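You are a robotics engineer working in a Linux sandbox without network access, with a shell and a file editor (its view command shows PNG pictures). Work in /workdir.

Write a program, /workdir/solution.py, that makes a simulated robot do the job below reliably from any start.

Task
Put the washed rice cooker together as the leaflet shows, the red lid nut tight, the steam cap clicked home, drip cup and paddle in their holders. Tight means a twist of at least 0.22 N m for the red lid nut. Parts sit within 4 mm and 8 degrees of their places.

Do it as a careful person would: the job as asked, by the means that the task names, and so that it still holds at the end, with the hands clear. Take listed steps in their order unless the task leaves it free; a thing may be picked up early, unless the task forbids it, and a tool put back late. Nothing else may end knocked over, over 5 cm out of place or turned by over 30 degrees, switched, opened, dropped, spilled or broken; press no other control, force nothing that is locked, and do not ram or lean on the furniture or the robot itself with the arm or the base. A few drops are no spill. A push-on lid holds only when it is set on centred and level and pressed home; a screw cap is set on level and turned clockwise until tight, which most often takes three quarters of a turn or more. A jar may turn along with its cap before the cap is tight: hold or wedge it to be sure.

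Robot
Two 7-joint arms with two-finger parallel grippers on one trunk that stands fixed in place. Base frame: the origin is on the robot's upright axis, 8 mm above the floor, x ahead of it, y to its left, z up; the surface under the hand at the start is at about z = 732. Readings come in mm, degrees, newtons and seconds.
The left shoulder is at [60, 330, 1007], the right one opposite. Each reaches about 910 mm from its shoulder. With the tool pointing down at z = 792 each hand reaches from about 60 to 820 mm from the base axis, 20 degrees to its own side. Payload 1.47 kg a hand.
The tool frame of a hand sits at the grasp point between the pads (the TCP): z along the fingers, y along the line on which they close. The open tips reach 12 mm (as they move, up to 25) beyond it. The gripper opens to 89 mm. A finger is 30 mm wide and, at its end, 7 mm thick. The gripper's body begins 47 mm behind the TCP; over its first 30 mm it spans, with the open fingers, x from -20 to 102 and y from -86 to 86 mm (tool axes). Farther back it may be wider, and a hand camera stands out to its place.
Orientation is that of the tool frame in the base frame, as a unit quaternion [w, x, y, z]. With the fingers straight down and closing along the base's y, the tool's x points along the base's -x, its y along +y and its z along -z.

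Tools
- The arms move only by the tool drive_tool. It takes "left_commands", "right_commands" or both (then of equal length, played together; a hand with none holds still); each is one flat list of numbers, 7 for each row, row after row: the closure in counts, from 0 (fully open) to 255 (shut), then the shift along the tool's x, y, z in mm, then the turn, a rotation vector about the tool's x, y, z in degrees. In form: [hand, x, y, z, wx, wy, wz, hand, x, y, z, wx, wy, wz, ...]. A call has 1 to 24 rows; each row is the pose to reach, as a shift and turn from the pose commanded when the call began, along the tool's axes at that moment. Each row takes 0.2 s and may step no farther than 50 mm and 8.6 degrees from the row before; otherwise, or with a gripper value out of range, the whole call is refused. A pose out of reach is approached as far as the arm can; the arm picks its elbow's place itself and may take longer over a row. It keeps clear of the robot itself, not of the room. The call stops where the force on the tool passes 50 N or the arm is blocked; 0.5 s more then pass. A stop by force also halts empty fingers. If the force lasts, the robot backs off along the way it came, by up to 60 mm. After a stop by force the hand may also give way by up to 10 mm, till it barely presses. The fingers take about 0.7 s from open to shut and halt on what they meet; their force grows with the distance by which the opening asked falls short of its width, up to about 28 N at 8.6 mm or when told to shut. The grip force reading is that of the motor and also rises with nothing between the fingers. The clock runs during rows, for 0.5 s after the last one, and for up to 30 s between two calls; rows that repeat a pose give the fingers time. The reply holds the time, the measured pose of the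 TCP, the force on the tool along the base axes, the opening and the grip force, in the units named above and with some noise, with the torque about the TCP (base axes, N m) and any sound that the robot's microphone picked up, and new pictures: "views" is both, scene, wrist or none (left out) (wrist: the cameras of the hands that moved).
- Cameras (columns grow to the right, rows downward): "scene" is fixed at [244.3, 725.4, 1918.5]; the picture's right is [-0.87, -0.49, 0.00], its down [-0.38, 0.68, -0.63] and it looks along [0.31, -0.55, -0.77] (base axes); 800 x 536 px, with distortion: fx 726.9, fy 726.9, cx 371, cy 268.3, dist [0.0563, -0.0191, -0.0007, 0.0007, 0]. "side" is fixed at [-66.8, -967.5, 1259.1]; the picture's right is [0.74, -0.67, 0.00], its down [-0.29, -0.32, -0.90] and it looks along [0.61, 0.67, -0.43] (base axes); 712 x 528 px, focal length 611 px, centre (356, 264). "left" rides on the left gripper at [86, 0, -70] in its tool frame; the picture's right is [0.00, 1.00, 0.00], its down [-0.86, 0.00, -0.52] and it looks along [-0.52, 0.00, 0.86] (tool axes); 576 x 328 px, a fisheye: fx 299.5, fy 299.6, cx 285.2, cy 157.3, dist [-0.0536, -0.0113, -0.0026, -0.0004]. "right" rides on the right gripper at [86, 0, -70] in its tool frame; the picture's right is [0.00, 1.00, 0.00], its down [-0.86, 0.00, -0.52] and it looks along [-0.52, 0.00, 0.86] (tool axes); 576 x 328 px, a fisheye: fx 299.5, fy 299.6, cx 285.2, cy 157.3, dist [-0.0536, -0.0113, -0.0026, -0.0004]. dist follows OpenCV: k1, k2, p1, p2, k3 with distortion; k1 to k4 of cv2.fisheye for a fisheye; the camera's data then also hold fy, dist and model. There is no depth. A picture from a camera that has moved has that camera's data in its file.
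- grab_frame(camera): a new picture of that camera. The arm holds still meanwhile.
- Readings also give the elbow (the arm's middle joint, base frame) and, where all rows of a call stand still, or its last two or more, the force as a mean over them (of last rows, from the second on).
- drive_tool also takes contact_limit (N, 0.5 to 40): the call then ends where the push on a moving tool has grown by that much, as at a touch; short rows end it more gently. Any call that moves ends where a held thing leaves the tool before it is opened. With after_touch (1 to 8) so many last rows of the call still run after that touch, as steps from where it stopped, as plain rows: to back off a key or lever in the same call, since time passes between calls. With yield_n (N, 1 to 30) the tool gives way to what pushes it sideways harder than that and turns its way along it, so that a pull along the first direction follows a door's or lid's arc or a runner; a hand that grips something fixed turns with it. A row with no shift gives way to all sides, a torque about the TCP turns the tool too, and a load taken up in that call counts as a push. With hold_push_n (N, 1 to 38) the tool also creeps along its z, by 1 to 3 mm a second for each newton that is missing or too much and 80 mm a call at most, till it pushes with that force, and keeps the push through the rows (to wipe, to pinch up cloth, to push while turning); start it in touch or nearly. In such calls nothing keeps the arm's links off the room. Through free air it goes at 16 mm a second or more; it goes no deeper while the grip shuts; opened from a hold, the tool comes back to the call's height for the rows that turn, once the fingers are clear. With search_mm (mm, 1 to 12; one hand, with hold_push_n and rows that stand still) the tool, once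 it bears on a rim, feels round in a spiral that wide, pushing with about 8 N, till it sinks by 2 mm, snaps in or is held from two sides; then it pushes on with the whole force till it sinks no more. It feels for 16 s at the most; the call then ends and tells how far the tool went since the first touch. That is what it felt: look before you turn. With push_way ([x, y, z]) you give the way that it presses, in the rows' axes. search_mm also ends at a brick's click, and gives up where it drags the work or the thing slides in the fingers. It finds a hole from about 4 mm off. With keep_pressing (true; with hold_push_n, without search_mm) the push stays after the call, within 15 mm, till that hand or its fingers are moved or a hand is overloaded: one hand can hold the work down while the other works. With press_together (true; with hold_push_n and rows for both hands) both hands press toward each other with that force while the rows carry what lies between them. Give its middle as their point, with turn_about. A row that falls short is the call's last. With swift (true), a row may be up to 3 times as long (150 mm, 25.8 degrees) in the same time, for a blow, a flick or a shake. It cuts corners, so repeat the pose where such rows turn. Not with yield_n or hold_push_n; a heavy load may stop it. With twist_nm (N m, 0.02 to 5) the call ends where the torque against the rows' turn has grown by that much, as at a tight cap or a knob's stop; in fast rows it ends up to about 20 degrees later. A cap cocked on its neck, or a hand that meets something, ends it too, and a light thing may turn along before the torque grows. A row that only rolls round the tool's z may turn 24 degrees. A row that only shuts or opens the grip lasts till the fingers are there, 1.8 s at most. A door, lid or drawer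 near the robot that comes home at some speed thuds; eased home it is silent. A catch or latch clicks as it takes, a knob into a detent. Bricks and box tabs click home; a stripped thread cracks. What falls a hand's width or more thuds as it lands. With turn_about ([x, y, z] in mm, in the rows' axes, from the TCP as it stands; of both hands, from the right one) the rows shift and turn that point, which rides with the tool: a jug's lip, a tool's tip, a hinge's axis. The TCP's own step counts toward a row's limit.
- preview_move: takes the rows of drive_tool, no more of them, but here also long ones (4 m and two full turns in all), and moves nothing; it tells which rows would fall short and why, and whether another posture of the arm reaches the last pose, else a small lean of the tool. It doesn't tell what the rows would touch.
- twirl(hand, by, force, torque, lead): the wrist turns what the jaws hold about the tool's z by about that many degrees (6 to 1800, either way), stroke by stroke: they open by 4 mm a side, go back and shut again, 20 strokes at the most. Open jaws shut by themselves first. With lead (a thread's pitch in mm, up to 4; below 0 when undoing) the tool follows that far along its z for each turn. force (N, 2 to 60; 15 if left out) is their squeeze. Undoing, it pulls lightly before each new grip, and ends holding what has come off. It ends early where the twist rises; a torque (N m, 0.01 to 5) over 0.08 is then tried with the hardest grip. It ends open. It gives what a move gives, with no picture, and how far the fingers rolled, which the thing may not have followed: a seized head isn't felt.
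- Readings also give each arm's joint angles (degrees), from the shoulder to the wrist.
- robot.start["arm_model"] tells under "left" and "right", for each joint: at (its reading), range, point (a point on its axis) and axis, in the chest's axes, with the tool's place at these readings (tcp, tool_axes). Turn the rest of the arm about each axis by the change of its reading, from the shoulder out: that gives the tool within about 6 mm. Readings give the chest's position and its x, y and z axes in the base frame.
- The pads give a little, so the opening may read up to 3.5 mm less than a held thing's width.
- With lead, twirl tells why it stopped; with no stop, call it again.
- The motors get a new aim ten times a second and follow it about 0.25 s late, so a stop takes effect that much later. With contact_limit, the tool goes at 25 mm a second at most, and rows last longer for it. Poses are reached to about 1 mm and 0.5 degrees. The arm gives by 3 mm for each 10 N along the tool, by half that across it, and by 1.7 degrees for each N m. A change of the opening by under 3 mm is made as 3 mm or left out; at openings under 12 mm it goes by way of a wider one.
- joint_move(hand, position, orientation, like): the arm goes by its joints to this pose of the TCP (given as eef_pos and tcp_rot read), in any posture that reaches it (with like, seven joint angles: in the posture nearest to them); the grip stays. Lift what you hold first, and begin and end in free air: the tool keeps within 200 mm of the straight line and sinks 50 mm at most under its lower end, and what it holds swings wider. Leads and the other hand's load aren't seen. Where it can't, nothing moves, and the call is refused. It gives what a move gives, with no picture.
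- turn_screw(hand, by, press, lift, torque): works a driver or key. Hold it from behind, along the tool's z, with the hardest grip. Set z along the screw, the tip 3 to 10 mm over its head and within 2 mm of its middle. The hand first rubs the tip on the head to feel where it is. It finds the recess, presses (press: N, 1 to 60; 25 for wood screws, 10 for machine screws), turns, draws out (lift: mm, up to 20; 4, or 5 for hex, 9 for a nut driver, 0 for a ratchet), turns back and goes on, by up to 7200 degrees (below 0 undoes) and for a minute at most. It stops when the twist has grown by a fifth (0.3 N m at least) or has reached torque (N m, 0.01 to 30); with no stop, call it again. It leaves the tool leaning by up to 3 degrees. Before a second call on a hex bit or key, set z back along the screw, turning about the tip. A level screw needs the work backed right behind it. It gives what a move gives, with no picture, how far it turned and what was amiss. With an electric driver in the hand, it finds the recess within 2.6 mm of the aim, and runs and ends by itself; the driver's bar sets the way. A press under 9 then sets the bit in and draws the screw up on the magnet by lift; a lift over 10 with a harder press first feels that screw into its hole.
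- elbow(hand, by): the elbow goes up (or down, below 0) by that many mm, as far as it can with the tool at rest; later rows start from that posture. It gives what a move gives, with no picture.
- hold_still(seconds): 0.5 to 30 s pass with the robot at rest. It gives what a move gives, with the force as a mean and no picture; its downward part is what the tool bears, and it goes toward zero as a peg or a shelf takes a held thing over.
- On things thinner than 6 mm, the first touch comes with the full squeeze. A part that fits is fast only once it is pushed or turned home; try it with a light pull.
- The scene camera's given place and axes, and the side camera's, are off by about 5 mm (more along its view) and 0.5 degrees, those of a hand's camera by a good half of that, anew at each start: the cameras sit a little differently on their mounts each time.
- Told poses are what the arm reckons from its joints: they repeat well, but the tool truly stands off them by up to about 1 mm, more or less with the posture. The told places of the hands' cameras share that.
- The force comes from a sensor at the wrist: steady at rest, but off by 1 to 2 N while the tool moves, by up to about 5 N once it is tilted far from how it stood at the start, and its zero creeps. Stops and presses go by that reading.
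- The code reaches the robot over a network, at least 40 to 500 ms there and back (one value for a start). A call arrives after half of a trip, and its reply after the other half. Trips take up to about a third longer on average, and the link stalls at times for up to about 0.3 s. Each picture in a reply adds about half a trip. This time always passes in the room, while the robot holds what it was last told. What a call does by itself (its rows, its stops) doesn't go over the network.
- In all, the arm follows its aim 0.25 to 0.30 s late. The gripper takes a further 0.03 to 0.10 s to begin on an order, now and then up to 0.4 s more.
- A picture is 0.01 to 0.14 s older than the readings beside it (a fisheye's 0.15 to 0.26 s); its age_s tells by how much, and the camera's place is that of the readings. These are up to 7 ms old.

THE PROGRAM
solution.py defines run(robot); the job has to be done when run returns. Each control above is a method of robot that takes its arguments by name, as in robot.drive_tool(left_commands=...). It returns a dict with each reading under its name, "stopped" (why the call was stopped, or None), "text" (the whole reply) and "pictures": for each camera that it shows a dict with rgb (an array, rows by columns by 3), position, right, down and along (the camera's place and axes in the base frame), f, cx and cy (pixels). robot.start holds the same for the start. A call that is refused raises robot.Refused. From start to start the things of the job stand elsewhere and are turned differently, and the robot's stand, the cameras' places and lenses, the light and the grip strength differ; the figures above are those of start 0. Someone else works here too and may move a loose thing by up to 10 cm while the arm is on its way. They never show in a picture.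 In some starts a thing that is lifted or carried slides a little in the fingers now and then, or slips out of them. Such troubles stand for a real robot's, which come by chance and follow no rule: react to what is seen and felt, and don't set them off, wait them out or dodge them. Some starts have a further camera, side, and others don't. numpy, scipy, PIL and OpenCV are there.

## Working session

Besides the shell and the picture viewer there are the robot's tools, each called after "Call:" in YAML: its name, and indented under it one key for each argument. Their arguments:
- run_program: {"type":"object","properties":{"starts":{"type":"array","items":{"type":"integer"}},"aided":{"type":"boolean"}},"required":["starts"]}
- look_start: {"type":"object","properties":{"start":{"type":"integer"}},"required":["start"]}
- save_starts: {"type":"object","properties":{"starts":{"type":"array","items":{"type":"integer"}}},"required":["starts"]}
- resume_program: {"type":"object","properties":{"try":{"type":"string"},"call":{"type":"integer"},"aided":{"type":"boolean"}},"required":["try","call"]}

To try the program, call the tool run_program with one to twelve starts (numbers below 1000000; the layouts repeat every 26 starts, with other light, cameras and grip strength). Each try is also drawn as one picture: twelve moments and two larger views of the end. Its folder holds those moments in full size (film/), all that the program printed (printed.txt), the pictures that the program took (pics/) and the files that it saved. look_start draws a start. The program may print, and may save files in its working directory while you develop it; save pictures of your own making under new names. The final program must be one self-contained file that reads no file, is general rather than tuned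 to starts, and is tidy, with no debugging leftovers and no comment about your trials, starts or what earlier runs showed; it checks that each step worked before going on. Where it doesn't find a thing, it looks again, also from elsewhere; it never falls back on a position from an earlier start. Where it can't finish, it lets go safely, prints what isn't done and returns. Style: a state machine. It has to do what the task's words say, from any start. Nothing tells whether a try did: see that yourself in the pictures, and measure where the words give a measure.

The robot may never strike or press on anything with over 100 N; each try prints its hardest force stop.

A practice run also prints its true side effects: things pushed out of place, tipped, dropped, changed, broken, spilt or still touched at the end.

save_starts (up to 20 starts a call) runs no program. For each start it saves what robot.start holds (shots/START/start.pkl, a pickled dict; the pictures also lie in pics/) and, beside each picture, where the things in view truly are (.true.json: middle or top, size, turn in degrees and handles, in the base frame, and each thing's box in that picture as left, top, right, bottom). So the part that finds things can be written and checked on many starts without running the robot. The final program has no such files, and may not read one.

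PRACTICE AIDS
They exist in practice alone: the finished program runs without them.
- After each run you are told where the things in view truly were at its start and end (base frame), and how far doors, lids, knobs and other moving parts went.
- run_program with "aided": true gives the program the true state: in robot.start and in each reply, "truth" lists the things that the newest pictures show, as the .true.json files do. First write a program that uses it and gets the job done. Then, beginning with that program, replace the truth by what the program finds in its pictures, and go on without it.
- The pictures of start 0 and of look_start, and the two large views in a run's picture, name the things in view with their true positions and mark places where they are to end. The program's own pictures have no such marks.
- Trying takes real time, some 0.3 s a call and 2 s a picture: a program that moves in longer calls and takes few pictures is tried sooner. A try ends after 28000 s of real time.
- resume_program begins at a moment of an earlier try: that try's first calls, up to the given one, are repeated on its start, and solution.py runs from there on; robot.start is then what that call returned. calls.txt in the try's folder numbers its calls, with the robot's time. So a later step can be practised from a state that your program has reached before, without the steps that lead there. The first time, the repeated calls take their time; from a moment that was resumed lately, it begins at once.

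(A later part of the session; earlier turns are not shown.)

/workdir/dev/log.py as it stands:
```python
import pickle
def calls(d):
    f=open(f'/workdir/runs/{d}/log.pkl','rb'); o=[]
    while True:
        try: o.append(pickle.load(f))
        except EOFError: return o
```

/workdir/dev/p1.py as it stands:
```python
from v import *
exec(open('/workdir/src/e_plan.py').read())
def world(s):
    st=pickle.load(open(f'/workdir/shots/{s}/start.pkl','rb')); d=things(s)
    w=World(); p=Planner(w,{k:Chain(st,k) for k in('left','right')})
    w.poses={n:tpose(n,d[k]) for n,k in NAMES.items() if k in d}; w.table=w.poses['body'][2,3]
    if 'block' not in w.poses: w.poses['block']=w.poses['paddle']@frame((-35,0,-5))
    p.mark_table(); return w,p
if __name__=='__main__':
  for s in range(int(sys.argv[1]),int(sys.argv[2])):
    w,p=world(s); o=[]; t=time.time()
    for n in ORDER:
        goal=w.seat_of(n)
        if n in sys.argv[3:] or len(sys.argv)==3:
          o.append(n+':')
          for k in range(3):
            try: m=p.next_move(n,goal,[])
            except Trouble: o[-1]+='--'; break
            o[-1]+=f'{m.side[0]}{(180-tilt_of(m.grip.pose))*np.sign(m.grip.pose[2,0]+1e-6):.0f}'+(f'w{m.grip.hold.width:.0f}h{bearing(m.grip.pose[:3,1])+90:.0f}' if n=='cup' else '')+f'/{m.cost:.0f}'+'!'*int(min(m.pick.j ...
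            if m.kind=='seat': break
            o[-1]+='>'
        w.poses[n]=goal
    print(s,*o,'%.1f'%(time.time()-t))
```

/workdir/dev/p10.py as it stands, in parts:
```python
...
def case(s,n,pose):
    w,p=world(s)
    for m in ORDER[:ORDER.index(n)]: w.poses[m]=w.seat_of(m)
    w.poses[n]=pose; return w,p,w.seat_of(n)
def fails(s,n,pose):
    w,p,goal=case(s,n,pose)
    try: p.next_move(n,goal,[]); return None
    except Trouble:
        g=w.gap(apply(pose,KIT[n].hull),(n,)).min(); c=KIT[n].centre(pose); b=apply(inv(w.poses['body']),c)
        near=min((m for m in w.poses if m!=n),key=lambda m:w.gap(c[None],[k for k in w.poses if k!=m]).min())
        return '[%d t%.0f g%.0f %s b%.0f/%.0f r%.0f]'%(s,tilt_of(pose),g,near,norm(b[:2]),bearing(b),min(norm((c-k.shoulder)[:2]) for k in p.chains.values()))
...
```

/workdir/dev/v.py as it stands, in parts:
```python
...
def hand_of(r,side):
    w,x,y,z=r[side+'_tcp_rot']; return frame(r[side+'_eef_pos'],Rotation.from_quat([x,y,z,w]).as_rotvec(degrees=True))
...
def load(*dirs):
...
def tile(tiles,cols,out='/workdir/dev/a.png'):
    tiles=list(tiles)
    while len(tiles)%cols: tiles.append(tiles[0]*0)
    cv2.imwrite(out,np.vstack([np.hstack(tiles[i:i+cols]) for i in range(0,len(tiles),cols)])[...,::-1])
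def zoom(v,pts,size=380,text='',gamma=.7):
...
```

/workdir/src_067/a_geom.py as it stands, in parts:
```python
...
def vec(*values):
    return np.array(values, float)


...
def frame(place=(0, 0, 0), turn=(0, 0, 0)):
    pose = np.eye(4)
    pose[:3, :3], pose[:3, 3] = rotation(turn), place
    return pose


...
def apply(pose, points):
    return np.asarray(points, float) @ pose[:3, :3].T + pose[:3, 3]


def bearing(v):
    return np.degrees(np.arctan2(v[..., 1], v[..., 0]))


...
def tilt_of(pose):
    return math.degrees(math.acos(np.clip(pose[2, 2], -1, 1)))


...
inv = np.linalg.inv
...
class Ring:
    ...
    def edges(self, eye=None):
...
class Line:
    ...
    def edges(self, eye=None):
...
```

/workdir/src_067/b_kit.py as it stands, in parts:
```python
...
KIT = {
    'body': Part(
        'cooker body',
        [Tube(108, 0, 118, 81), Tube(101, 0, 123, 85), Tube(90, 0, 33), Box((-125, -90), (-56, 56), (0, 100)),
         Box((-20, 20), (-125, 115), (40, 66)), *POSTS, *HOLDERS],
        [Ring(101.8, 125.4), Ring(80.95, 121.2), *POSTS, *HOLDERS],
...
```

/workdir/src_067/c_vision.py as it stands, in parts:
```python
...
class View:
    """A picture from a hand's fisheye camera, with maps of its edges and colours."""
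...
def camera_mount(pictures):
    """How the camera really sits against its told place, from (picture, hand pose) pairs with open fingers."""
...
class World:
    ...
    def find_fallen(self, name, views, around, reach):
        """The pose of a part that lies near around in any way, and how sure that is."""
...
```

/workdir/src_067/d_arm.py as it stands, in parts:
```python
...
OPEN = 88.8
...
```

Call:
run_program:
  starts: [187]
  aided: true

```text
start 187: the program ran to its end; ended at 834 s after 479 calls; force stops 0; side effects: none; picture: runs/068_start187/film.png
truly, at the start (base frame, mm): rice cooker body middle [675.0, -161.0, 824.0], turned -90.0 degrees; inner pot middle [814.0, 119.0, 806.0], turned -81.0 degrees; steaming insert middle [544.0, 81.0, 781.0], turned -86.0 degrees; grey sealing gasket middle [554.0, -417.0, 757.0], turned -98.0 degrees; steel pressure plate middle [798.0, -425.0, 776.0], turned -92.0 degrees; cream lid shell middle [617.0, -639.0, 770.0], turned -85.0 degrees; pressure weight middle [634.0, 212.0, 763.0], turned -79.0 degrees; red float pin middle [554.0, 346.0, 770.0], turned -101.0 degrees; drip cup middle [820.0, -550.0, 774.0], turned -77.0 degrees; rice paddle middle [621.0, 307.0, 837.0], turned -101.0 degrees; red lid nut middle [504.0, 208.0, 762.0], turned -81.0 degrees; black steam cap middle [550.0, 301.0, 773.0], turned -101.0 degrees; draining block middle [588.0, 314.0, 771.0], turned -101.0 degrees
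truly, at the end (base frame, mm): rice cooker body middle [675.0, -161.0, 824.0], turned -90.0 degrees; inner pot middle [684.0, -162.0, 841.0], turned -93.0 degrees; steaming insert middle [684.0, -161.0, 820.0], turned 121.0 degrees; grey sealing gasket middle [684.0, -162.0, 880.0], turned -71.0 degrees; steel pressure plate middle [694.0, -163.0, 907.0], turned -92.0 degrees; cream lid shell middle [685.0, -162.0, 910.0], turned -92.0 degrees; pressure weight middle [634.0, 212.0, 763.0], turned -79.0 degrees; red float pin middle [554.0, 346.0, 770.0], turned -101.0 degrees; drip cup middle [820.0, -550.0, 774.0], turned -77.0 degrees; rice paddle middle [621.0, 307.0, 837.0], turned -101.0 degrees; red lid nut middle [684.0, -162.0, 926.0], turned -126.0 degrees; black steam cap middle [550.0, 301.0, 773.0], turned -101.0 degrees; draining block middle [588.0, 314.0, 771.0], turned -101.0 degrees
```

```bash
cd /workdir; tail -1 dev/o2.txt; grep -E "Trouble|NOGRIP|Not |in place|END|   move|   find" runs/068_start187/printed.txt | tail -32 | cut -c1-170
```

```text
weight 4/100 [0 t90 g23 body b146/51 r758] [8 t90 g150 body b490/63 r914] [8 t90 g73 body b196/31 r833] [18 t90 g8 body b132/74 r702] 375s
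   find insert 0.25 err [ 501.1 -352.1   70.9] yaw 0.0 tilt 2.7/0 propped
   find insert 0.00 - propped
   find insert 0.33 err [ 723.4 -108.7   -0.7] yaw 0.0 tilt 0.0/0
   find insert 0.50 err [ 517.1 -398.    22. ] yaw -0.0 tilt 16.5/0 propped
   find insert 0.36 err [ 527.6 -401.8   21.5] yaw -0.0 tilt 10.8/0 propped
   find insert 0.39 err [ 1.6  0.9 -0.5] yaw 0.0 tilt 0.0/0
   find insert 0.45 err [ 447.2 -340.4   96.7] yaw -0.0 tilt 4.4/0 propped
   find insert 0.00 - propped
   find insert 0.17 err [ 727.  -141.2   -0.5] yaw 0.0 tilt 0.0/0
   find insert 0.44 err [402.5 -35.5 110.9] yaw 0.0 tilt 42.1/0 propped
   find insert 0.47 err [417.3 -35.7  86.3] yaw 0.0 tilt 81.7/0 propped
   find insert 0.77 err [4.7 2.2 1.5] yaw 0.0 tilt 0.0/0
   move right seat w 16 lean 0 cost 0.7 [ 57.   3.   0. 142.   0.  35.  -3.] [ 15.  41.   0.  77.  -0.  61. -29.]
The steaming insert is in place.
   move right seat w 19 lean 0 cost 0.4 [ -1.  21.   0. 123.   0.  36.  -1.] [22. 35.  0. 79.  0. 66. -7.]
The sealing gasket is in place.
   move right seat w 14 lean 15 cost 1.2 [-8. 55.  0. 69.  2. 42. -8.] [16. 26. -0. 95. -6. 45. 20.]
The pressure plate is in place.
   move right seat w 14 lean -15 cost 1.7 [-36.  43.   0.  82.  12.  66.  43.] [11. 23.  0. 92. 16. 63. 94.]
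The lid shell is in place.
   move right seat w 41 lean 12 cost 0.5 [51. 49. -0. 79. -2. 40.  7.] [15. 26. -0. 89. -0. 53.  0.]
The red lid nut is in place.
   move right seat w 38 lean 30 cost 1.7 [51. 59. -0. 67. -3. 24.  5.] [ 19.  26.  -1.  92. -34.  53.  84.]
Trouble: the steam cap is not where it was
NOGRIP cap [[-0.9849293332964817, -0.1729572444627547, -2.1316831292547863e-09, 551.0319328226082], [-0.1729572444627546, 0.9849293332964809, -6.635305934517531e-09, 302.
Trouble: no grip found for the steam cap
NOGRIP cap [[-0.9913802703591524, -0.13101587515493898, -4.345937630890919e-09, 551.1961984870472], [-0.13101587515493882, 0.9913802703591513, -1.1880908040893612e-08, 30
Trouble: no grip found for the steam cap
NOGRIP cap [[-0.9278809123379642, -0.3728766719960742, 4.367911659902144e-09, 550.9260084433248], [-0.37287667199607416, 0.927880912337963, -9.414702303077467e-09, 301.96
Trouble: no grip found for the steam cap
Not done: steam cap, float pin
END ['cap'] t834 cap 555.1/0 pin 498.6/0 weight 423.7/0 paddle 604.3/1 cup 534.6/0
```

```bash
cd /workdir; grep -vE "^      \." runs/068_start187/printed.txt | awk '/plan \[.cap/{f=1} f' | head -32 | cut -c1-200; echo ...; grep -vE "^      \." runs/068_start187/printed.txt | awk '/plan \[.insert/{f=1} f' | head -24 | cut -c1-200; cat dev/pics.py; cat dev/ov.py
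```

```text
== plan ['cap'] call 407 t 682 cpu 93
   move right seat w 38 lean 30 cost 1.7 [51. 59. -0. 67. -3. 24.  5.] [ 19.  26.  -1.  92. -34.  53.  84.]
== approach ['cap'] call 407 t 682 cpu 94
   track approach cap 0.44 d [ 0.2  0.3 -0.1] [-0. -0.  0.] err [  9.  -12.8  -0.9] yaw -0.0 tilt 0.0/0 | prior err [  8.8 -13.1  -0.8] yaw -0.0 tilt 0.0/0
Trouble: the steam cap is not where it was
== recover ['cap'] call 411 t 688 cpu 94
== search ['cap'] call 412 t 690 cpu 94
   track follow block 0.79 d [-10.4  12.7   1.5] [ 0.  -0.  -0.5] err [1.3 1.2 0.9] yaw -0.6 tilt 0.0/0 | prior err [  9.  -13.2  -0.6] yaw -0.2 tilt 0.0/0
   track sight cap 0.40 d [-1.   1.3 -0.4] [-0. -0.  0.] err [  8.  -11.7  -1. ] yaw -0.0 tilt 0.0/0 | prior err [  8.8 -13.1  -0.6] yaw -0.0 tilt 0.0/0
== plan ['cap'] call 434 t 728 cpu 99
NOGRIP cap [[-0.9849293332964817, -0.1729572444627547, -2.1316831292547863e-09, 551.0319328226082], [-0.1729572444627546, 0.9849293332964809, -6.635305934517531e-09, 302.00013648259244], [3.2471814738
Trouble: no grip found for the steam cap
== recover ['cap'] call 434 t 728 cpu 106
== search ['cap'] call 435 t 739 cpu 106
   track follow block 0.78 d [-10.4  12.5   1.4] [ 0.  -0.  -0.4] err [1.2 1.1 0.8] yaw -0.5 tilt 0.0/0 | prior err [  9.  -13.2  -0.6] yaw -0.2 tilt 0.0/0
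   track sight cap 0.42 d [-1.4  1.4 -0.3] [-0. -0. -0.] err [  7.7 -11.5  -0.9] yaw -0.0 tilt 0.0/0 | prior err [  8.8 -13.1  -0.6] yaw -0.0 tilt 0.0/0
== plan ['cap'] call 455 t 774 cpu 110
NOGRIP cap [[-0.9913802703591524, -0.13101587515493898, -4.345937630890919e-09, 551.1961984870472], [-0.13101587515493882, 0.9913802703591513, -1.1880908040893612e-08, 301.97166511529633], [5.86506438
Trouble: no grip found for the steam cap
== recover ['cap'] call 455 t 774 cpu 117
== search ['cap'] call 456 t 785 cpu 117
   track follow block 0.72 d [-10.4  12.5   1.6] [ 0.  -0.  -0.4] err [1.2 1.  1. ] yaw -0.6 tilt 0.0/0 | prior err [  9.  -13.2  -0.6] yaw -0.2 tilt 0.0/0
   track sight cap 0.46 d [-0.8  1.6 -0.4] [-0. -0. -0.] err [  8.3 -11.4  -1. ] yaw -0.0 tilt 0.0/0 | prior err [  8.8 -13.1  -0.6] yaw -0.0 tilt 0.0/0
== plan ['cap'] call 476 t 820 cpu 120
NOGRIP cap [[-0.9278809123379642, -0.3728766719960742, 4.367911659902144e-09, 550.9260084433248], [-0.37287667199607416, 0.927880912337963, -9.414702303077467e-09, 301.9671262250273], [-5.423789933963
Trouble: no grip found for the steam cap
== recover ['cap'] call 476 t 820 cpu 129
== finish ['cap'] call 477 t 831 cpu 129
Not done: steam cap, float pin
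END ['cap'] t834 cap 555.1/0 pin 498.6/0 weight 423.7/0 paddle 604.3/1 cup 534.6/0
                                                                                                                                                                                                        
...
== plan ['insert'] call 125 t 197 cpu 19
   move right seat w 16 lean 8 cost 0.4 [40. 36.  0. 94.  1. 41. -5.] [ 14.  35.   0.  90.   3.  48. -17.]
== approach ['insert'] call 125 t 197 cpu 19
   track approach insert 0.93 d [-1.2 -1.8  0.1] [ 0.  0. -0.] err [ 0.5  0.4 -0.5] yaw -0.0 tilt 0.0/0 | prior err [ 1.7  2.2 -0.6] yaw -0.0 tilt 0.0/0
== grasp ['insert'] call 130 t 202 cpu 19
== carry ['insert'] call 136 t 212 cpu 19
Trouble: the right arm was stopped on its way: stopped in row 14 (right hand): the held thing left the tool; the commanded pose is now the measured one
== recover ['insert'] call 138 t 218 cpu 19
== search ['insert'] call 140 t 221 cpu 20
   track follow body 0.90 d [-0.2  0.2  0.2] [ 0.   0.  -0.3] err [0.5 0.1 0.1] yaw -0.5 tilt 0.0/0 | prior err [ 0.7 -0.1 -0.1] yaw -0.2 tilt 0.0/0
   track sight insert 0.44 d [-1.1  0.2  0.1] [ 0. -0.  0.] err [ 409.5 -169.1   38.9] yaw 0.0 tilt 0.0/0 | prior err [ 408.4 -168.9   38.8] yaw 0.0 tilt 0.0/0
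   find insert 0.25 err [ 501.1 -352.1   70.9] yaw 0.0 tilt 2.7/0 propped
   find insert 0.00 - propped
   track follow body 0.90 d [-0.3  0.1 -0.2] [-0.  -0.  -0.2] err [ 0.4 -0.  -0.3] yaw -0.4 tilt 0.0/0 | prior err [ 0.7 -0.1 -0.1] yaw -0.2 tilt 0.0/0
   track follow block 0.88 d [-9.5 10.3  1. ] [-0.  -0.  -0.2] err [ 1.6 -1.3  0.5] yaw -0.3 tilt 0.0/0 | prior err [  9.  -13.2  -0.6] yaw -0.2 tilt 0.0/0
   track sight insert 0.38 d [-2.   0.6  0.6] [-0. -0. -0.] err [ 410.3 -169.5   39.4] yaw 0.0 tilt 0.0/0 | prior err [ 408.4 -168.9   38.8] yaw 0.0 tilt 0.0/0
   find insert 0.33 err [ 723.4 -108.7   -0.7] yaw 0.0 tilt 0.0/0
   find insert 0.50 err [ 517.1 -398.    22. ] yaw -0.0 tilt 16.5/0 propped
   find insert 0.36 err [ 527.6 -401.8   21.5] yaw -0.0 tilt 10.8/0 propped
   track follow block 0.98 d [-10.   10.7   1. ] [-0.  -0.  -0.6] err [ 1.3 -0.8  0.4] yaw -0.7 tilt 0.0/0 | prior err [  9.  -13.2  -0.6] yaw -0.2 tilt 0.0/0
   track sight insert 0.46 d [-1.7  1.6  0.1] [-0.  0.  0.] err [ 410.1 -170.5   38.9] yaw 0.0 tilt 0.0/0 | prior err [ 408.4 -168.9   38.8] yaw 0.0 tilt 0.0/0
   find insert 0.39 err [ 1.6  0.9 -0.5] yaw 0.0 tilt 0.0/0
   find insert 0.45 err [ 447.2 -340.4   96.7] yaw -0.0 tilt 4.4/0 propped
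   find insert 0.00 - propped
"""python pics.py run:call ... : the wrist pictures at or after these calls"""
from v import *
from log import calls
tiles=[]; Cs={}
for a in sys.argv[1:]:
    d,c=a.split(':'); d=d.replace('_','_start'); C=Cs.get(d) or calls(d); Cs={d:C}
    C=[x for x in C if not isinstance(x[2],str)]
    i=next(i for i in range(int(c),len(C)) if C[i][0]=='grab_frame'); im=list(C[i][2]['pictures'].values())[0]['rgb']
    im=cv2.resize((255*(im/255.)**.8).astype(np.uint8),(576,328)); cv2.putText(im,'%s %d'%(d,i),(3,14),0,.5,(255,0,255)); tiles.append(im)
tile(tiles,min(3,len(tiles)) if len(tiles)!=4 else 2)
from ft import *
tiles=[]
for d,names in(('024_start11',(176,179,182,185,192,255,258,276)),('023_start13',(323,326,331,334))):
    for n,g,w,around,t in cases(d):
        for v in g:
            if int(v.name) in names:
                m=w.uncovered(v,n,FLAT_TOPS,0).clear; im=(255*(v.rgb/255.)**.6).astype(np.uint8); im[cv2.Canny(m*255,100,200)>0]=(255,255,0); cv2.putText(im,v.name,(3,14),0,.5,(255,0,255)); tiles.append(im)
tile(tiles[:12],3)
```

```bash
cd /workdir; sed -n '/^class View/,/^class World/p' src/c_vision.py
```

```text
class View:
    """A picture from a hand's fisheye camera, with maps of its edges and colours."""

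    def __init__(self, picture, hand, opening, mount):
        told = frame(picture['position'], turn_of(np.transpose([picture[k] for k in ('right', 'down', 'along')])))
        self.pose, self.hand = told @ mount, hand
        self.focal, self.centre = vec(picture['f'], picture['fy']), vec(picture['cx'], picture['cy'])
        self.bend = np.r_[picture['dist'][::-1], 1]
        rgb = picture['rgb'].astype(np.float32)
        self.light = cv2.GaussianBlur((rgb / 255) ** 2.2, (0, 0), .6)
        self.log = np.log(cv2.GaussianBlur(rgb, (0, 0), .9) + 12)
        gx, gy = (cv2.Sobel(self.log, cv2.CV_32F, *way, scale=1 / 8) for way in ((1, 0), (0, 1)))
        xx, yy, xy = (gx * gx).mean(2), (gy * gy).mean(2), (gx * gy).mean(2)
        self.grain = cv2.GaussianBlur(np.dstack([xx - yy, 2 * xy]) / (xx + yy + .035 ** 2)[..., None], (0, 0), .8)
        rows, columns = np.indices(rgb.shape[:2])
        self.clear = (np.hypot(columns - self.centre[0], rows - self.centre[1]) < .98 * self.focal[0]).astype(np.uint8)
        self.clear[:3] = self.clear[-14:] = self.clear[:, :3] = self.clear[:, -3:] = 0
        for box in finger_boxes(opening) if opening is not None else ():
            self.blot(self.clear, apply(hand, box.outline()))
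        warmth = cv2.blur(self.log @ WARMER, (5, 5))
        self.bare = np.clip(1.9 - warmth + np.percentile(warmth[self.clear > 0], 25), .25, 1)

    def project(self, points):
        local = (points - self.pose[:3, 3]) @ self.pose[:3, :3]
        r = np.hypot(local[..., 0], local[..., 1]) + 1e-9
        angle = np.minimum(np.arctan2(r, local[..., 2]), 1.35)
        return local[..., :2] * (angle * np.polyval(self.bend, angle ** 2) / r)[..., None] * self.focal + self.centre

    def blot(self, mask, points, value=0):
        cv2.fillConvexPoly(mask, cv2.convexHull(self.project(points).round().astype(np.int32)), value)

    def overlooks(self, places, steepness=.68):
        """Whether the camera looks down on each place steeply enough."""
        return unit(self.pose[:3, 3] - places)[..., 2] > steepness

    def faces(self, place):
        return unit(place - self.pose[:3, 3]) @ self.pose[:3, 2] > .35

    def shows(self, place):
        return self.overlooks(place, .45) and self.lookup(self.clear, self.project(place))

    def lookup(self, image, pixels):
        index = np.clip(pixels + .5, 0, vec(*image.shape[1::-1]) - 1).astype(np.int32)
        return image[index[..., 1], index[..., 0]]

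    def trace(self, poses, edges):
        """Pixels and normals in the picture of edges placed at each of the poses."""
        turn = poses[:, :3, :3].transpose(0, 2, 1)
        points = edges[:, :3] @ turn + poses[:, None, :3, 3]
        pixels = self.project(points)
        return pixels, unit(self.project(points + .2 * edges[:, 3:] @ turn) - pixels)[..., ::-1] * (-1, 1)

    def snap(self, pixels, normals, reach):
        """How far along each normal the nearest strong edge lies; nan where there is none."""
        steps = np.arange(-reach - 1, reach + 1.1, .5)
        line = pixels[:, None] + normals[:, None] * steps[:, None]
        along = normals[:, None, ::-1] * (-1, 1)
        profile = sum(cv2.remap(self.light, (line + k * along).astype(np.float32), None, cv2.INTER_CUBIC)
                      for k in (-1.2, 0, 1.2)).clip(0) / 3
        slope = norm(profile[:, 2:] - profile[:, :-2])
        shade = np.log(profile ** (1 / 2.2) + .08)
        contrast = norm(shade[:, 4:] - shade[:, :-4])
        before, here, after = slope[:, :-2], slope[:, 1:-1], slope[:, 2:]
        free = self.lookup(self.clear, line) > 0
        peak = (here >= before) & (here > after) & (contrast > .07) & free[:, 4:] & free[:, :-4]
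        merit = peak * np.sqrt(contrast) * np.exp(-.8 * (steps[2:-2] / reach) ** 2)
        offset = steps[2:-2] + .25 * (before - after) / np.minimum(before - 2 * here + after, -1e-9)
        best = np.arange(len(pixels)), merit.argmax(1)
        return np.where(peak[best], offset[best], np.nan)


class Patch:
    """A view's pixels round a centre, and how far each of them has the colours of a part."""

    def __init__(self, view, part, centre):
        width = 2 * part.radius + 26
        size = int(min(width / .7, 220))
        self.view, self.part = view, part
        self.zoom = size * norm(centre - view.pose[:3, 3]) / (view.focal[0] * width)
        self.offset = size / 2 - self.zoom * view.project(centre)
        mask, log = (cv2.warpAffine(image, np.c_[self.zoom * np.eye(2), self.offset], (size, size))
                     for image in (view.clear, view.log))
        self.mask = mask > 0
        self.ends = np.cumsum([len(solid.outline()) for solid in part.solids])[:-1]
        self.colours = []
        for blob in part.blobs if self.mask.any() else ():
            values = log[self.mask] @ blob.colour
            ground, peak = np.percentile(values, (35, 96))
            self.colours.append(np.clip((values - ground) / max(peak - ground, 1.1) * 4 - 1.8, 0, 1))

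    def overlap(self, pose):
        """How many pixels lie both in the part's silhouette and its colours, and how many in either or are hidden."""
        corners = self.view.project(apply(pose, self.part.hull)) * self.zoom + self.offset
        outlines = [cv2.convexHull(points) for points in np.split(corners.round().astype(np.int32), self.ends)]
        counts = np.zeros(2)
        for blob, colour in zip(self.part.blobs, self.colours):
            shape = np.zeros(self.mask.shape, np.uint8)
            for outline in outlines[blob.first:]:
                cv2.fillConvexPoly(shape, outline, 1)
            seen = shape[self.mask]
            counts += colour @ seen * vec(1, -1) + (0, colour.sum() + .6 * seen.sum() + .4 * shape.sum())
        return counts


def resemblance(patches, pose):
    both, either = sum(patch.overlap(pose) for patch in patches)
    return both / (either + 1)


def climb(patches, pose, steps):
    """Shifts and turns a part by the steps (6 sizes, base axes) for as long as its silhouettes fit better."""
    best, steps = resemblance(patches, pose), np.diag(steps)[np.flatnonzero(steps)]
    for _ in range(6):
        before = best
        for step in np.r_[steps, -steps]:
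            trial = varied(pose, [step], patches[0].part.level(pose))[0]
            pose, best = best_fit([(pose, best), (trial, resemblance(patches, trial))])
        if best == before:
            break
    return pose, best


def agreement(views, edges, poses):
    """For each pose, how well the edges (one array for each view) lie on edges of the pictures."""
    total, seen = np.zeros(len(poses)), np.zeros(len(poses))
    for view, lines in zip(views, edges):
        pixels, normals = view.trace(poses, lines)
        grain, clear = view.lookup(view.grain, pixels), view.lookup(view.clear, pixels)
        x, y = normals[..., 0], normals[..., 1]
        total += (clear * (grain[..., 0] * (x * x - y * y) + grain[..., 1] * 2 * x * y)).sum(1)
        seen += clear.sum(1)
    return total / np.maximum(seen, .6 * max(map(len, edges)) + 1)


def varied(pose, changes, pivot=frame()):
    """The pose shifted and turned by each row (x, y, z, turn about x, y, z) of changes, in its frame pivot."""
    changes = np.array(changes, float)
    steps = np.tile(np.eye(4), (len(changes), 1, 1))
    steps[:, :3, :3], steps[:, :3, 3] = rotation(changes[:, 3:]), changes[:, :3]
    return pose @ pivot @ steps @ inv(pivot)


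def grid(*spans):
    """All combinations of values; each span is (limit, step), or 0 for a value that stays 0."""
    return list(itertools.product(*(np.arange(-span[0], span[0] + 1e-6, span[1]) if span else [0] for span in spans)))


def sweep(views, edges, pose, changes, pivot=frame()):
    poses = varied(pose, changes, pivot)
    scores = [agreement(views, edges, some) for some in np.array_split(poses, 1 + len(poses) // 2000)]
    return poses[np.concatenate(scores).argmax()]


def fit(views, edges, guess, spread, prior=None, pivot=frame(), reaches=(4, 3, 2, 2)):
    """Refines a pose on the pictures' edges, with spread (6 sigmas) round prior. Gives it and its share of hits."""
    pose, prior = guess, guess if prior is None else prior
    stiffness = 1 / np.square(np.maximum(spread, 1e-3))
    for reach in reaches:
        probes = varied(pose, np.r_[np.zeros((1, 6)), .01 * np.eye(6)], pivot)
        slopes, offsets = [], []
        for view, lines in zip(views, edges):
            pixels, normals = view.trace(probes, lines)
            clear = view.lookup(view.clear, pixels[0]) > 0
            if clear.any():
                slopes.append(((pixels[1:] - pixels[0]) * normals[0]).sum(2).T[clear] / .01)
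                offsets.append(view.snap(pixels[0, clear], normals[0, clear], reach))
        if not offsets:
            return guess, 0
        slopes, offsets = np.vstack(slopes), np.nan_to_num(np.concatenate(offsets), nan=1e3)
        away, step = inv(prior @ pivot) @ pose @ pivot, np.zeros(6)
        for scale in np.geomspace(reach, reach / 2.2, 6):
            weights = 1 / (1 + ((offsets - slopes @ step) / scale) ** 2) ** 2
            step = np.linalg.solve(slopes.T @ (slopes * weights[:, None]) + np.diag(stiffness),
                                   slopes.T @ (weights * offsets) - stiffness * np.r_[away[:3, 3], turn_of(away)])
        pose = varied(pose, [step], pivot)[0]
    return pose, (abs(offsets - slopes @ step) < 1).sum() / max(len(offsets), .35 * max(map(len, edges)), 10)


def best_fit(fits):
    return max(fits, key=lambda found: found[1])


def camera_mount(pictures):
    """How the camera really sits against its told place, from (picture, hand pose) pairs with open fingers."""
    views = [View(picture, hand, None, frame()) for picture, hand in pictures]
    for view in views:
        view.pose = inv(view.hand) @ view.pose
    edges = [np.vstack([line.edges() for line in OPEN_FINGERS])] * len(views)
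    guesses = varied(frame(), grid((9, .75), (9, .75), (6, 2), 0, 0, 0))
    seen, share = best_fit(fit(views, edges, guess, (5, 5, 5, .3, .3, .3), frame(), frame(CAMERA_AT))
                           for guess in guesses[np.argsort(-agreement(views, edges, guesses))[:4]])
    return inv(views[0].pose) @ inv(seen) @ views[0].pose, share


class World:
```

```bash
cd /workdir; grep -vE "^      \." runs/068_start187/printed.txt | head -48 | cut -c1-170; cd dev; python pics.py 068_187:1 068_187:5 068_187:8 068_187:12 068_187:409 068_187:142; cat ft.py
```

```text
== survey ['pot'] call 0 t 0 cpu 0
   find gasket 0.84 err [ 0.7  1.8 -0.8] yaw -0.0 tilt 0.0/0
   find lid 0.96 err [ 1.3  0.7 -0.7] yaw 0.2 tilt 0.0/0
   find pot 0.82 err [ 0.6  2.  -0.5] yaw -0.4 tilt 0.0/0
   find body 0.81 err [ 1.1  0.4 -0.1] yaw -0.3 tilt 0.0/0
   find insert 0.54 err [ 1.7  2.2 -2. ] yaw -0.0 tilt 0.0/0
   find plate 0.92 err [2.2 0.9 0.4] yaw 0.4 tilt 0.0/0
   find nut 0.69 err [ 0.7  2.5 -2.1] yaw 0.0 tilt 0.0/0
   find weight 0.84 err [ 1.4  1.8 -0.5] yaw 0.0 tilt 0.0/0
   find cup 0.72 err [2.6 0.3 0.4] yaw 1.6 tilt 0.0/0
== look_again ['pot'] call 24 t 28 cpu 12
   find pin 0.31 err [ 404.7 -834.5   -0.5] yaw -0.0 tilt 0.0/0
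   find pin 0.28 err [ 411.8 -629.6   -0.6] yaw -0.0 tilt 0.0/0
   find pin 0.28 err [ 411.3 -626.3   -0.3] yaw -0.0 tilt 0.0/0
   find pin 0.38 err [  6.6 -10.8  -0.6] yaw -0.0 tilt 0.0/0
== plan ['pot'] call 76 t 116 cpu 14
   move left seat w 12 lean 40 cost 7.5 [ 10.  40.  -3.  90. -42.  14.  55.] [ 37.  37.  -2.  87. -46.  30.  71.]
== approach ['pot'] call 76 t 116 cpu 16
   track approach pot 0.12 d [ 1.4  0.8 -0.2] [ 0.  -0.   0.3] err [47.  52.8 -0.8] yaw -2.1 tilt 0.0/0 | prior err [45.6 52.  -0.6] yaw -2.4 tilt 0.0/0
Trouble: the inner pot is not where it was
== recover ['pot'] call 79 t 122 cpu 16
== search ['pot'] call 80 t 124 cpu 16
   track follow body 0.77 d [-0.2  0.5 -0.2] [ 0.  -0.  -0.4] err [ 1.   0.9 -0.2] yaw -0.8 tilt 0.0/0 | prior err [ 1.1  0.4 -0.1] yaw -0.3 tilt 0.0/0
   find pot 0.83 err [0.9 0.8 0. ] yaw -0.3 tilt 0.0/0
== plan ['pot'] call 92 t 141 cpu 17
   move right seat w 12 lean 30 cost 7.5 [ 24.  51.  -1.  68. -11.  32.  21.] [  6.  17.  -0. 117. -12.  16.  17.]
== approach ['pot'] call 93 t 146 cpu 18
   track approach pot 0.92 d [-0.7 -0.9 -0.3] [-0.  -0.  -0.1] err [ 0.2 -0.1 -0.2] yaw -0.3 tilt 0.0/0 | prior err [0.9 0.8 0. ] yaw -0.3 tilt 0.0/0
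== grasp ['pot'] call 96 t 150 cpu 19
== carry ['pot'] call 105 t 166 cpu 19
== align ['pot'] call 108 t 176 cpu 19
   track see_held pot 0.89 d [-0.4 -0.9  2.9] [-0.8  0.2 -0.3] err [ 0.3  0.6 -1.1] yaw 0.8 tilt 12.9/13 | prior err [-1.2  1.4  3. ] yaw 0.8 tilt 12.1/13
   track sight body 0.79 d [ 0.1 -0.2 -0.1] [-0. -0.  0.] err [ 1.3  0.1 -0.1] yaw -0.3 tilt 0.0/0 | prior err [ 1.1  0.4 -0.1] yaw -0.3 tilt 0.0/0
== lower ['pot'] call 110 t 177 cpu 19
== release ['pot'] call 121 t 194 cpu 19
== check ['pot'] call 123 t 196 cpu 19
   track sight body 0.95 d [-0.6 -0.3  0. ] [ 0.  -0.   0.1] err [ 0.7 -0.1 -0.1] yaw -0.2 tilt 0.0/0 | prior err [ 1.3  0.1 -0.1] yaw -0.3 tilt 0.0/0
   track sight pot 0.93 d [0.2 0.6 0.5] [-0.   0.  -0.4] err [ 0.6 -0.  -0.2] yaw 0.2 tilt 0.0/0 | prior err [ 0.8  0.6 -0.6] yaw 0.7 tilt 0.0/0
== advance ['pot'] call 125 t 197 cpu 19
The inner pot is in place.
== plan ['insert'] call 125 t 197 cpu 19
   move right seat w 16 lean 8 cost 0.4 [40. 36.  0. 94.  1. 41. -5.] [ 14.  35.   0.  90.   3.  48. -17.]
== approach ['insert'] call 125 t 197 cpu 19
   track approach insert 0.93 d [-1.2 -1.8  0.1] [ 0.  0. -0.] err [ 0.5  0.4 -0.5] yaw -0.0 tilt 0.0/0 | prior err [ 1.7  2.2 -0.6] yaw -0.0 tilt 0.0/0
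== grasp ['insert'] call 130 t 202 cpu 19
== carry ['insert'] call 136 t 212 cpu 19
Trouble: the right arm was stopped on its way: stopped in row 14 (right hand): the held thing left the tool; the commanded pose is now the measured one
== recover ['insert'] call 138 t 218 cpu 19
"""fallen-part finder on logged searches: python ft.py run ..."""
from v import *
from crops import views_of
import re
MID={'body':(-8.5,2.5,74.5),'plate':(9.5,0,26.5),'pot':(0,0,56),'insert':(0,0,31),'gasket':(0,0,7),'lid':(0,0,20),'nut':(0,0,12),'cap':(0,0,13),'pin':(0,0,15),'weight':(0,0,13),'paddle':(0,0,82.5),'cup':(0,0,24),'block':(0,0,21)}
def cases(d):
    f=f'cache/ft_{d}.pkl'; txt=open(f'/workdir/runs/{d}/printed.txt').read()
    S=re.findall(r"== (\w+) \['(\w+)'\] call (\d+)",txt); spans=[(n,int(c),int(S[i+1][2]) if i+1<len(S) else 10**6) for i,(k,n,c) in enumerate(S) if k=='search']
    from log import calls
    T={SHORT[t['name']]:t for t in calls(d)[0][2]['truth'] if t['name'] in SHORT}; V=views_of(d); seen=set()
    for v in V: T.update(v.T); v.A=dict(T)
    for n,a,b in spans:
        vs=[v for v in V if a<int(v.name)<=b]
        for i in range(0,len(vs),3):
            g=vs[i:i+3]; T=g[-1].A; key=(n,tuple(T[n]['centre']),tuple((g[0].pose[:3,3]/20).round()))
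            if key in seen or len(g)<2: continue
            seen.add(key); w=World(); w.table=T['body']['foot_top_z'][0]
            for m,t in T.items():
                if t['tilt']<10 and m!=n: w.poses[m]=frame((*t['centre'][:2],t['foot_top_z'][0]),(0,0,t['yaw']+90))@frame(-vec(*MID[m])*(1,1,0))
                elif m!=n: w.poses[m]=frame(t['centre'])@frame(-vec(*MID[m]))
            if 'block' not in w.poses:
                t=V[0].A['paddle']; w.poses['block']=frame((*t['centre'][:2],t['foot_top_z'][0]),(0,0,t['yaw']+90))@inv(KIT['paddle'].on_block)
            ax=g[0].pose; around=ax[:3,3]+ax[:3,2]*(w.table+20-ax[2,3])/ax[2,2]
            yield n,g,w,around,T[n]
if __name__=='__main__':
    tiles=[]; only=[a for a in sys.argv[1:] if a in KIT]
    for d in sys.argv[1:]:
        if d in KIT: continue
        for n,g,w,around,t in cases(d.replace('_','_start')):
            if only and n not in only: continue
            t0=time.time(); p,m=w.find_fallen(n,g,around,230); vis=sum(n in v.T and bool(v.lookup(v.clear,v.project(vec(*t['centre'])))) for v in g)
            e=None if p is None else apply(p,MID[n])-t['centre']
            print(d,g[0].name,n,'vis',vis,'dist %d'%norm(g[0].pose[:3,3]-t['centre']),'m %.2f'%m,e,p is not None and 'tilt %d/%d sh %.2f'%(tilt_of(p),t['tilt'],w.track(n,g,p,IN_PLACE,KIT[n].level(p))[1]),'%.1fs'%(time.time()-t0),flush=True)
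            if p is not None and m>.45:
                tiles+=[zoom(v,apply(p,w.edges(n,p,[v])[0][:,:3] if len(w.edges(n,p,[v])[0]) else KIT[n].hull),170,'%.2f'%m) for v in (g*2)[:3]]
    if tiles: tile(tiles[:54],9)
```

View /workdir/dev/a.png

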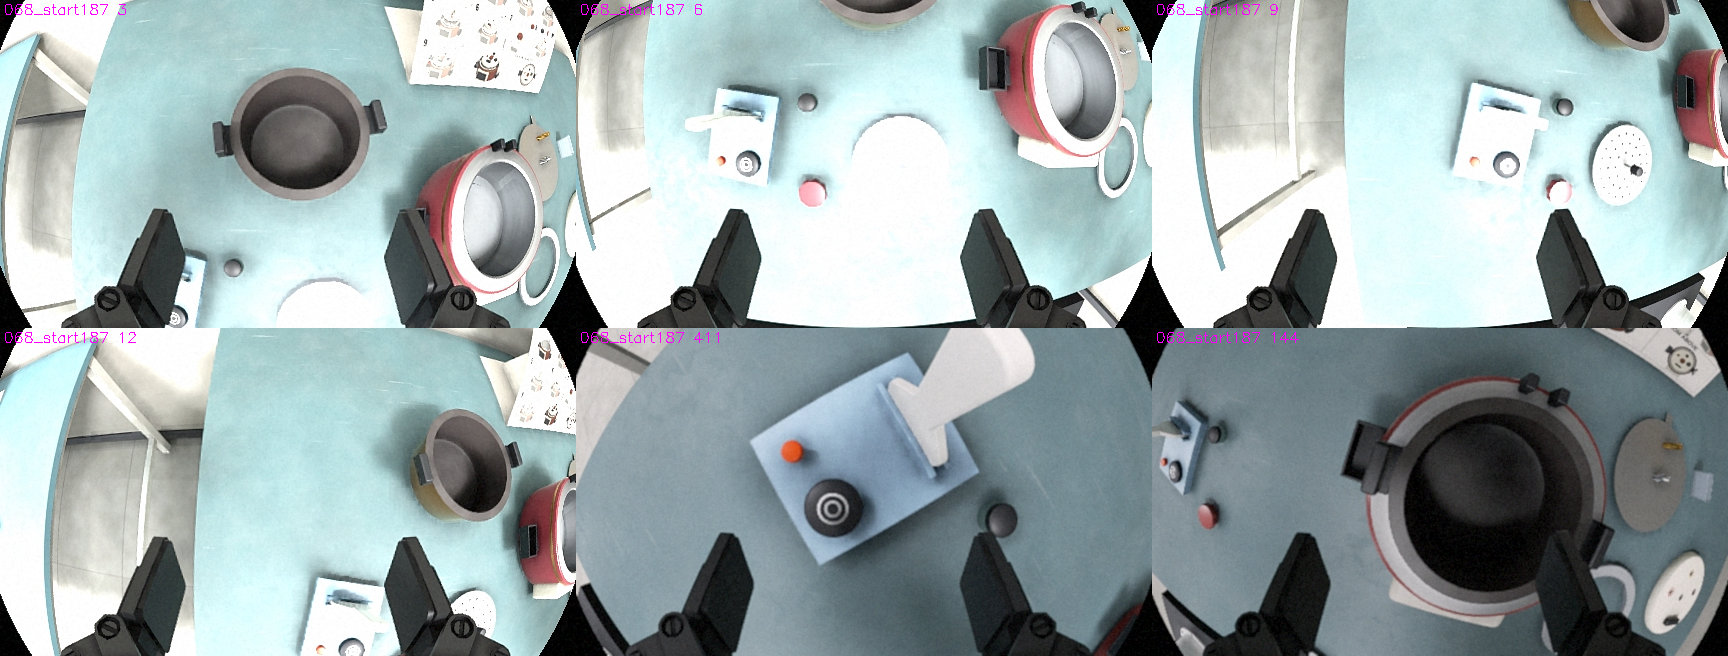

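```bash
cd /workdir/dev; sed -n 20,60p v.py; cat log.py | head -20; cat > t_.py <<'E'
from p10 import *
from log import calls
import json
C=calls('068_start187'); P=[(r['pictures']['left'],hand_of(r,'left')) for k,kw,r in C[:14] if k=='grab_frame']; M,_=camera_mount(P)
K=inv(P[0][1])@View(*P[0],OPEN,frame()).pose
def view(n):
    f='/workdir/runs/067_start187/pics/%d_left'%n; d=json.load(open(f+'.json')); d['rgb']=cv2.imread(f+'.png')[...,::-1]
    hand=View(d,frame(),None,frame()).pose@inv(K); v=View(d,hand,OPEN,M); v.rgb=d['rgb']; return v
N=sorted(int(f.split('/')[-1][:3]) for f in glob.glob('/workdir/runs/067_start187/pics/*_left.png'))[-6:]; print(N)
V=[view(n) for n in N]; w,p,goal=case(5,'pin',frame((712,8,900)))
for vs,r in ((V[:3],230),(V[3:],35)):
    q,m=w.find_fallen('pin',vs,vec(712,8,750),r); print(m,tilt_of(q),apply(q,(0,0,15)),bearing(q[:3,2]),q[2,:3],w.table,fails(5,'pin',q))
tile([zoom(v,apply(q,w.edges('pin',q,[v])[0][:,:3]),200,'') for v in V],6)
E
python t_.py
```

```text
        v=View(r['pic'],r['hand'],r['width'],M[r['side']]); v.rgb=r['pic']['rgb']; v.name=r['name']; v.r=r
        v.T={SHORT[t['name']]:t for t in r.get('truth',[]) if t['name'] in SHORT}; v.P={n:tpose(n,t) for n,t in v.T.items()}; V.append(v)
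    return V
def tile(tiles,cols,out='/workdir/dev/a.png'):
    tiles=list(tiles)
    while len(tiles)%cols: tiles.append(tiles[0]*0)
    cv2.imwrite(out,np.vstack([np.hstack(tiles[i:i+cols]) for i in range(0,len(tiles),cols)])[...,::-1])
def zoom(v,pts,size=380,text='',gamma=.7):
    uv=v.project(pts); ok=v.lookup(v.clear,uv)>0; u=uv[ok] if ok.any() else uv
    lo,hi=u.min(0),u.max(0);c=(lo+hi)/2;k=size/((hi-lo).max()+24)
    A=np.array([[k,0,size/2-k*c[0]],[0,k,size/2-k*c[1]]])
    im=cv2.warpAffine((255*(v.rgb/255.)**gamma).astype(np.uint8),A,(size,size),flags=cv2.INTER_CUBIC)
    for p in u@A[:,:2].T+A[:,2]:
        if abs(p).max()<5000: cv2.circle(im,(int(p[0]*16),int(p[1]*16)),18,(255,255,0),-1,cv2.LINE_AA,4)
    cv2.putText(im,getattr(v,'name','')+' '+text,(3,14),0,.45,(255,0,255)); return im
import pickle
def calls(d):
    f=open(f'/workdir/runs/{d}/log.pkl','rb'); o=[]
    while True:
        try: o.append(pickle.load(f))
        except EOFError: return oTraceback (most recent call last):
  File "/workdir/dev/t_.py", line 4, in <module>
    C=calls('068_start187'); P=[(r['pictures']['left'],hand_of(r,'left')) for k,kw,r in C[:14] if k=='grab_frame']; M,_=camera_mount(P)
                                                       ~~~~~~~^^^^^^^^^^
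  File "/workdir/dev/v.py", line 9, in hand_of
    w,x,y,z=r[side+'_tcp_rot']; return frame(r[side+'_eef_pos'],Rotation.from_quat([x,y,z,w]).as_rotvec(degrees=True))
            ~^^^^^^^^^^^^^^^^^
KeyError: 'left_tcp_rot'
```

```bash
cd /workdir/dev; sed -i "s/P=\[(r\['pictures'\]\['left'\],hand_of(r,'left')) for k,kw,r in C\[:14\] if k=='grab_frame'\]/P=[(C[i][2]['pictures']['left'],hand_of(C[i-1][2],'left')) for i in range(14) if C[i][0]=='grab_frame']/" t_.py; python t_.py
```

```text
[515, 519, 523, 527, 537, 542]
0.6214009286168527 82.99999988193112 [713.59   9.23 756.22] -85.10126484333567 [-0.99  0.    0.12] 750.0 None
0.6490701837323599 34.589620003003255 [712.02  12.85 767.51] -86.38113500863916 [0.02 0.57 0.82] 750.0 None
```

```bash
cd /workdir/dev; ls ../runs/067_start187/pics/*.png | tail -13 | xargs -n1 basename | tr '\n' ' '; cat > t_.py <<'E'
from p10 import *
from log import calls
import json
C=calls('068_start187'); M={}; K={}
for side in('left','right'):
    P=[(C[i][2]['pictures'][side],hand_of(C[i-1][2],side)) for i in range(26) if C[i][0]=='grab_frame' and side in C[i][2]['pictures']]; M[side],_=camera_mount(P)
    K[side]=inv(P[0][1])@View(*P[0],OPEN,frame()).pose
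def view(f):
    side=f[:-4].split('_')[-1]; d=json.load(open(f[:-4]+'.json')); d['rgb']=cv2.imread(f)[...,::-1]
    hand=View(d,frame(),None,frame()).pose@inv(K[side]); v=View(d,hand,OPEN,M[side]); v.rgb=d['rgb']; v.name=f[-12:-4]; return v
V=[view(f) for f in sorted(glob.glob('/workdir/runs/067_start187/pics/*.png'))[-6:]]; w,p,goal=case(5,'pin',frame((712,8,900)))
T=[]
for vs,r in ((V[:3],230),(V[3:],35),(V,35)):
    q,m=w.find_fallen('pin',vs,vec(712,8,750),r); print('%.2f'%m,tilt_of(q),apply(q,(0,0,15)),bearing(q[:3,2]),q[2,:3],fails(5,'pin',q),[v.pose[:3,3].round() for v in vs][:3])
    T+=[zoom(v,apply(q,KIT['pin'].hull),200,'') for v in vs]
tile(T,6)
E
python t_.py
```

```text
488_left.png 492_left.png 495_left.png 500_left.png 505_right.png 510_left.png 515_left.png 519_left.png 523_left.png 527_left.png 532_right.png 537_left.png 542_left.png 0.61 82.99999973304973 [714.07   9.82 755.74] -85.14739744322517 [-0.99 -0.    0.12] None [array([ 767.,   -5., 1109.]), array([ 576.,  -28., 1083.]), array([ 665.,  159., 1083.])]
0.64 57.69084493749541 [711.64   8.6  761.11] -91.65856005547614 [-0.84 -0.08  0.53] [5 t58 g31 body b166/80 r730] [array([625.,  26., 967.]), array([685.,  89., 972.]), array([632.,  43., 972.])]
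0.56 82.99999964233326 [713.4    8.68 756.45] -83.07957377611021 [-0.99  0.    0.12] None [array([ 767.,   -5., 1109.]), array([ 576.,  -28., 1083.]), array([ 665.,  159., 1083.])]
```

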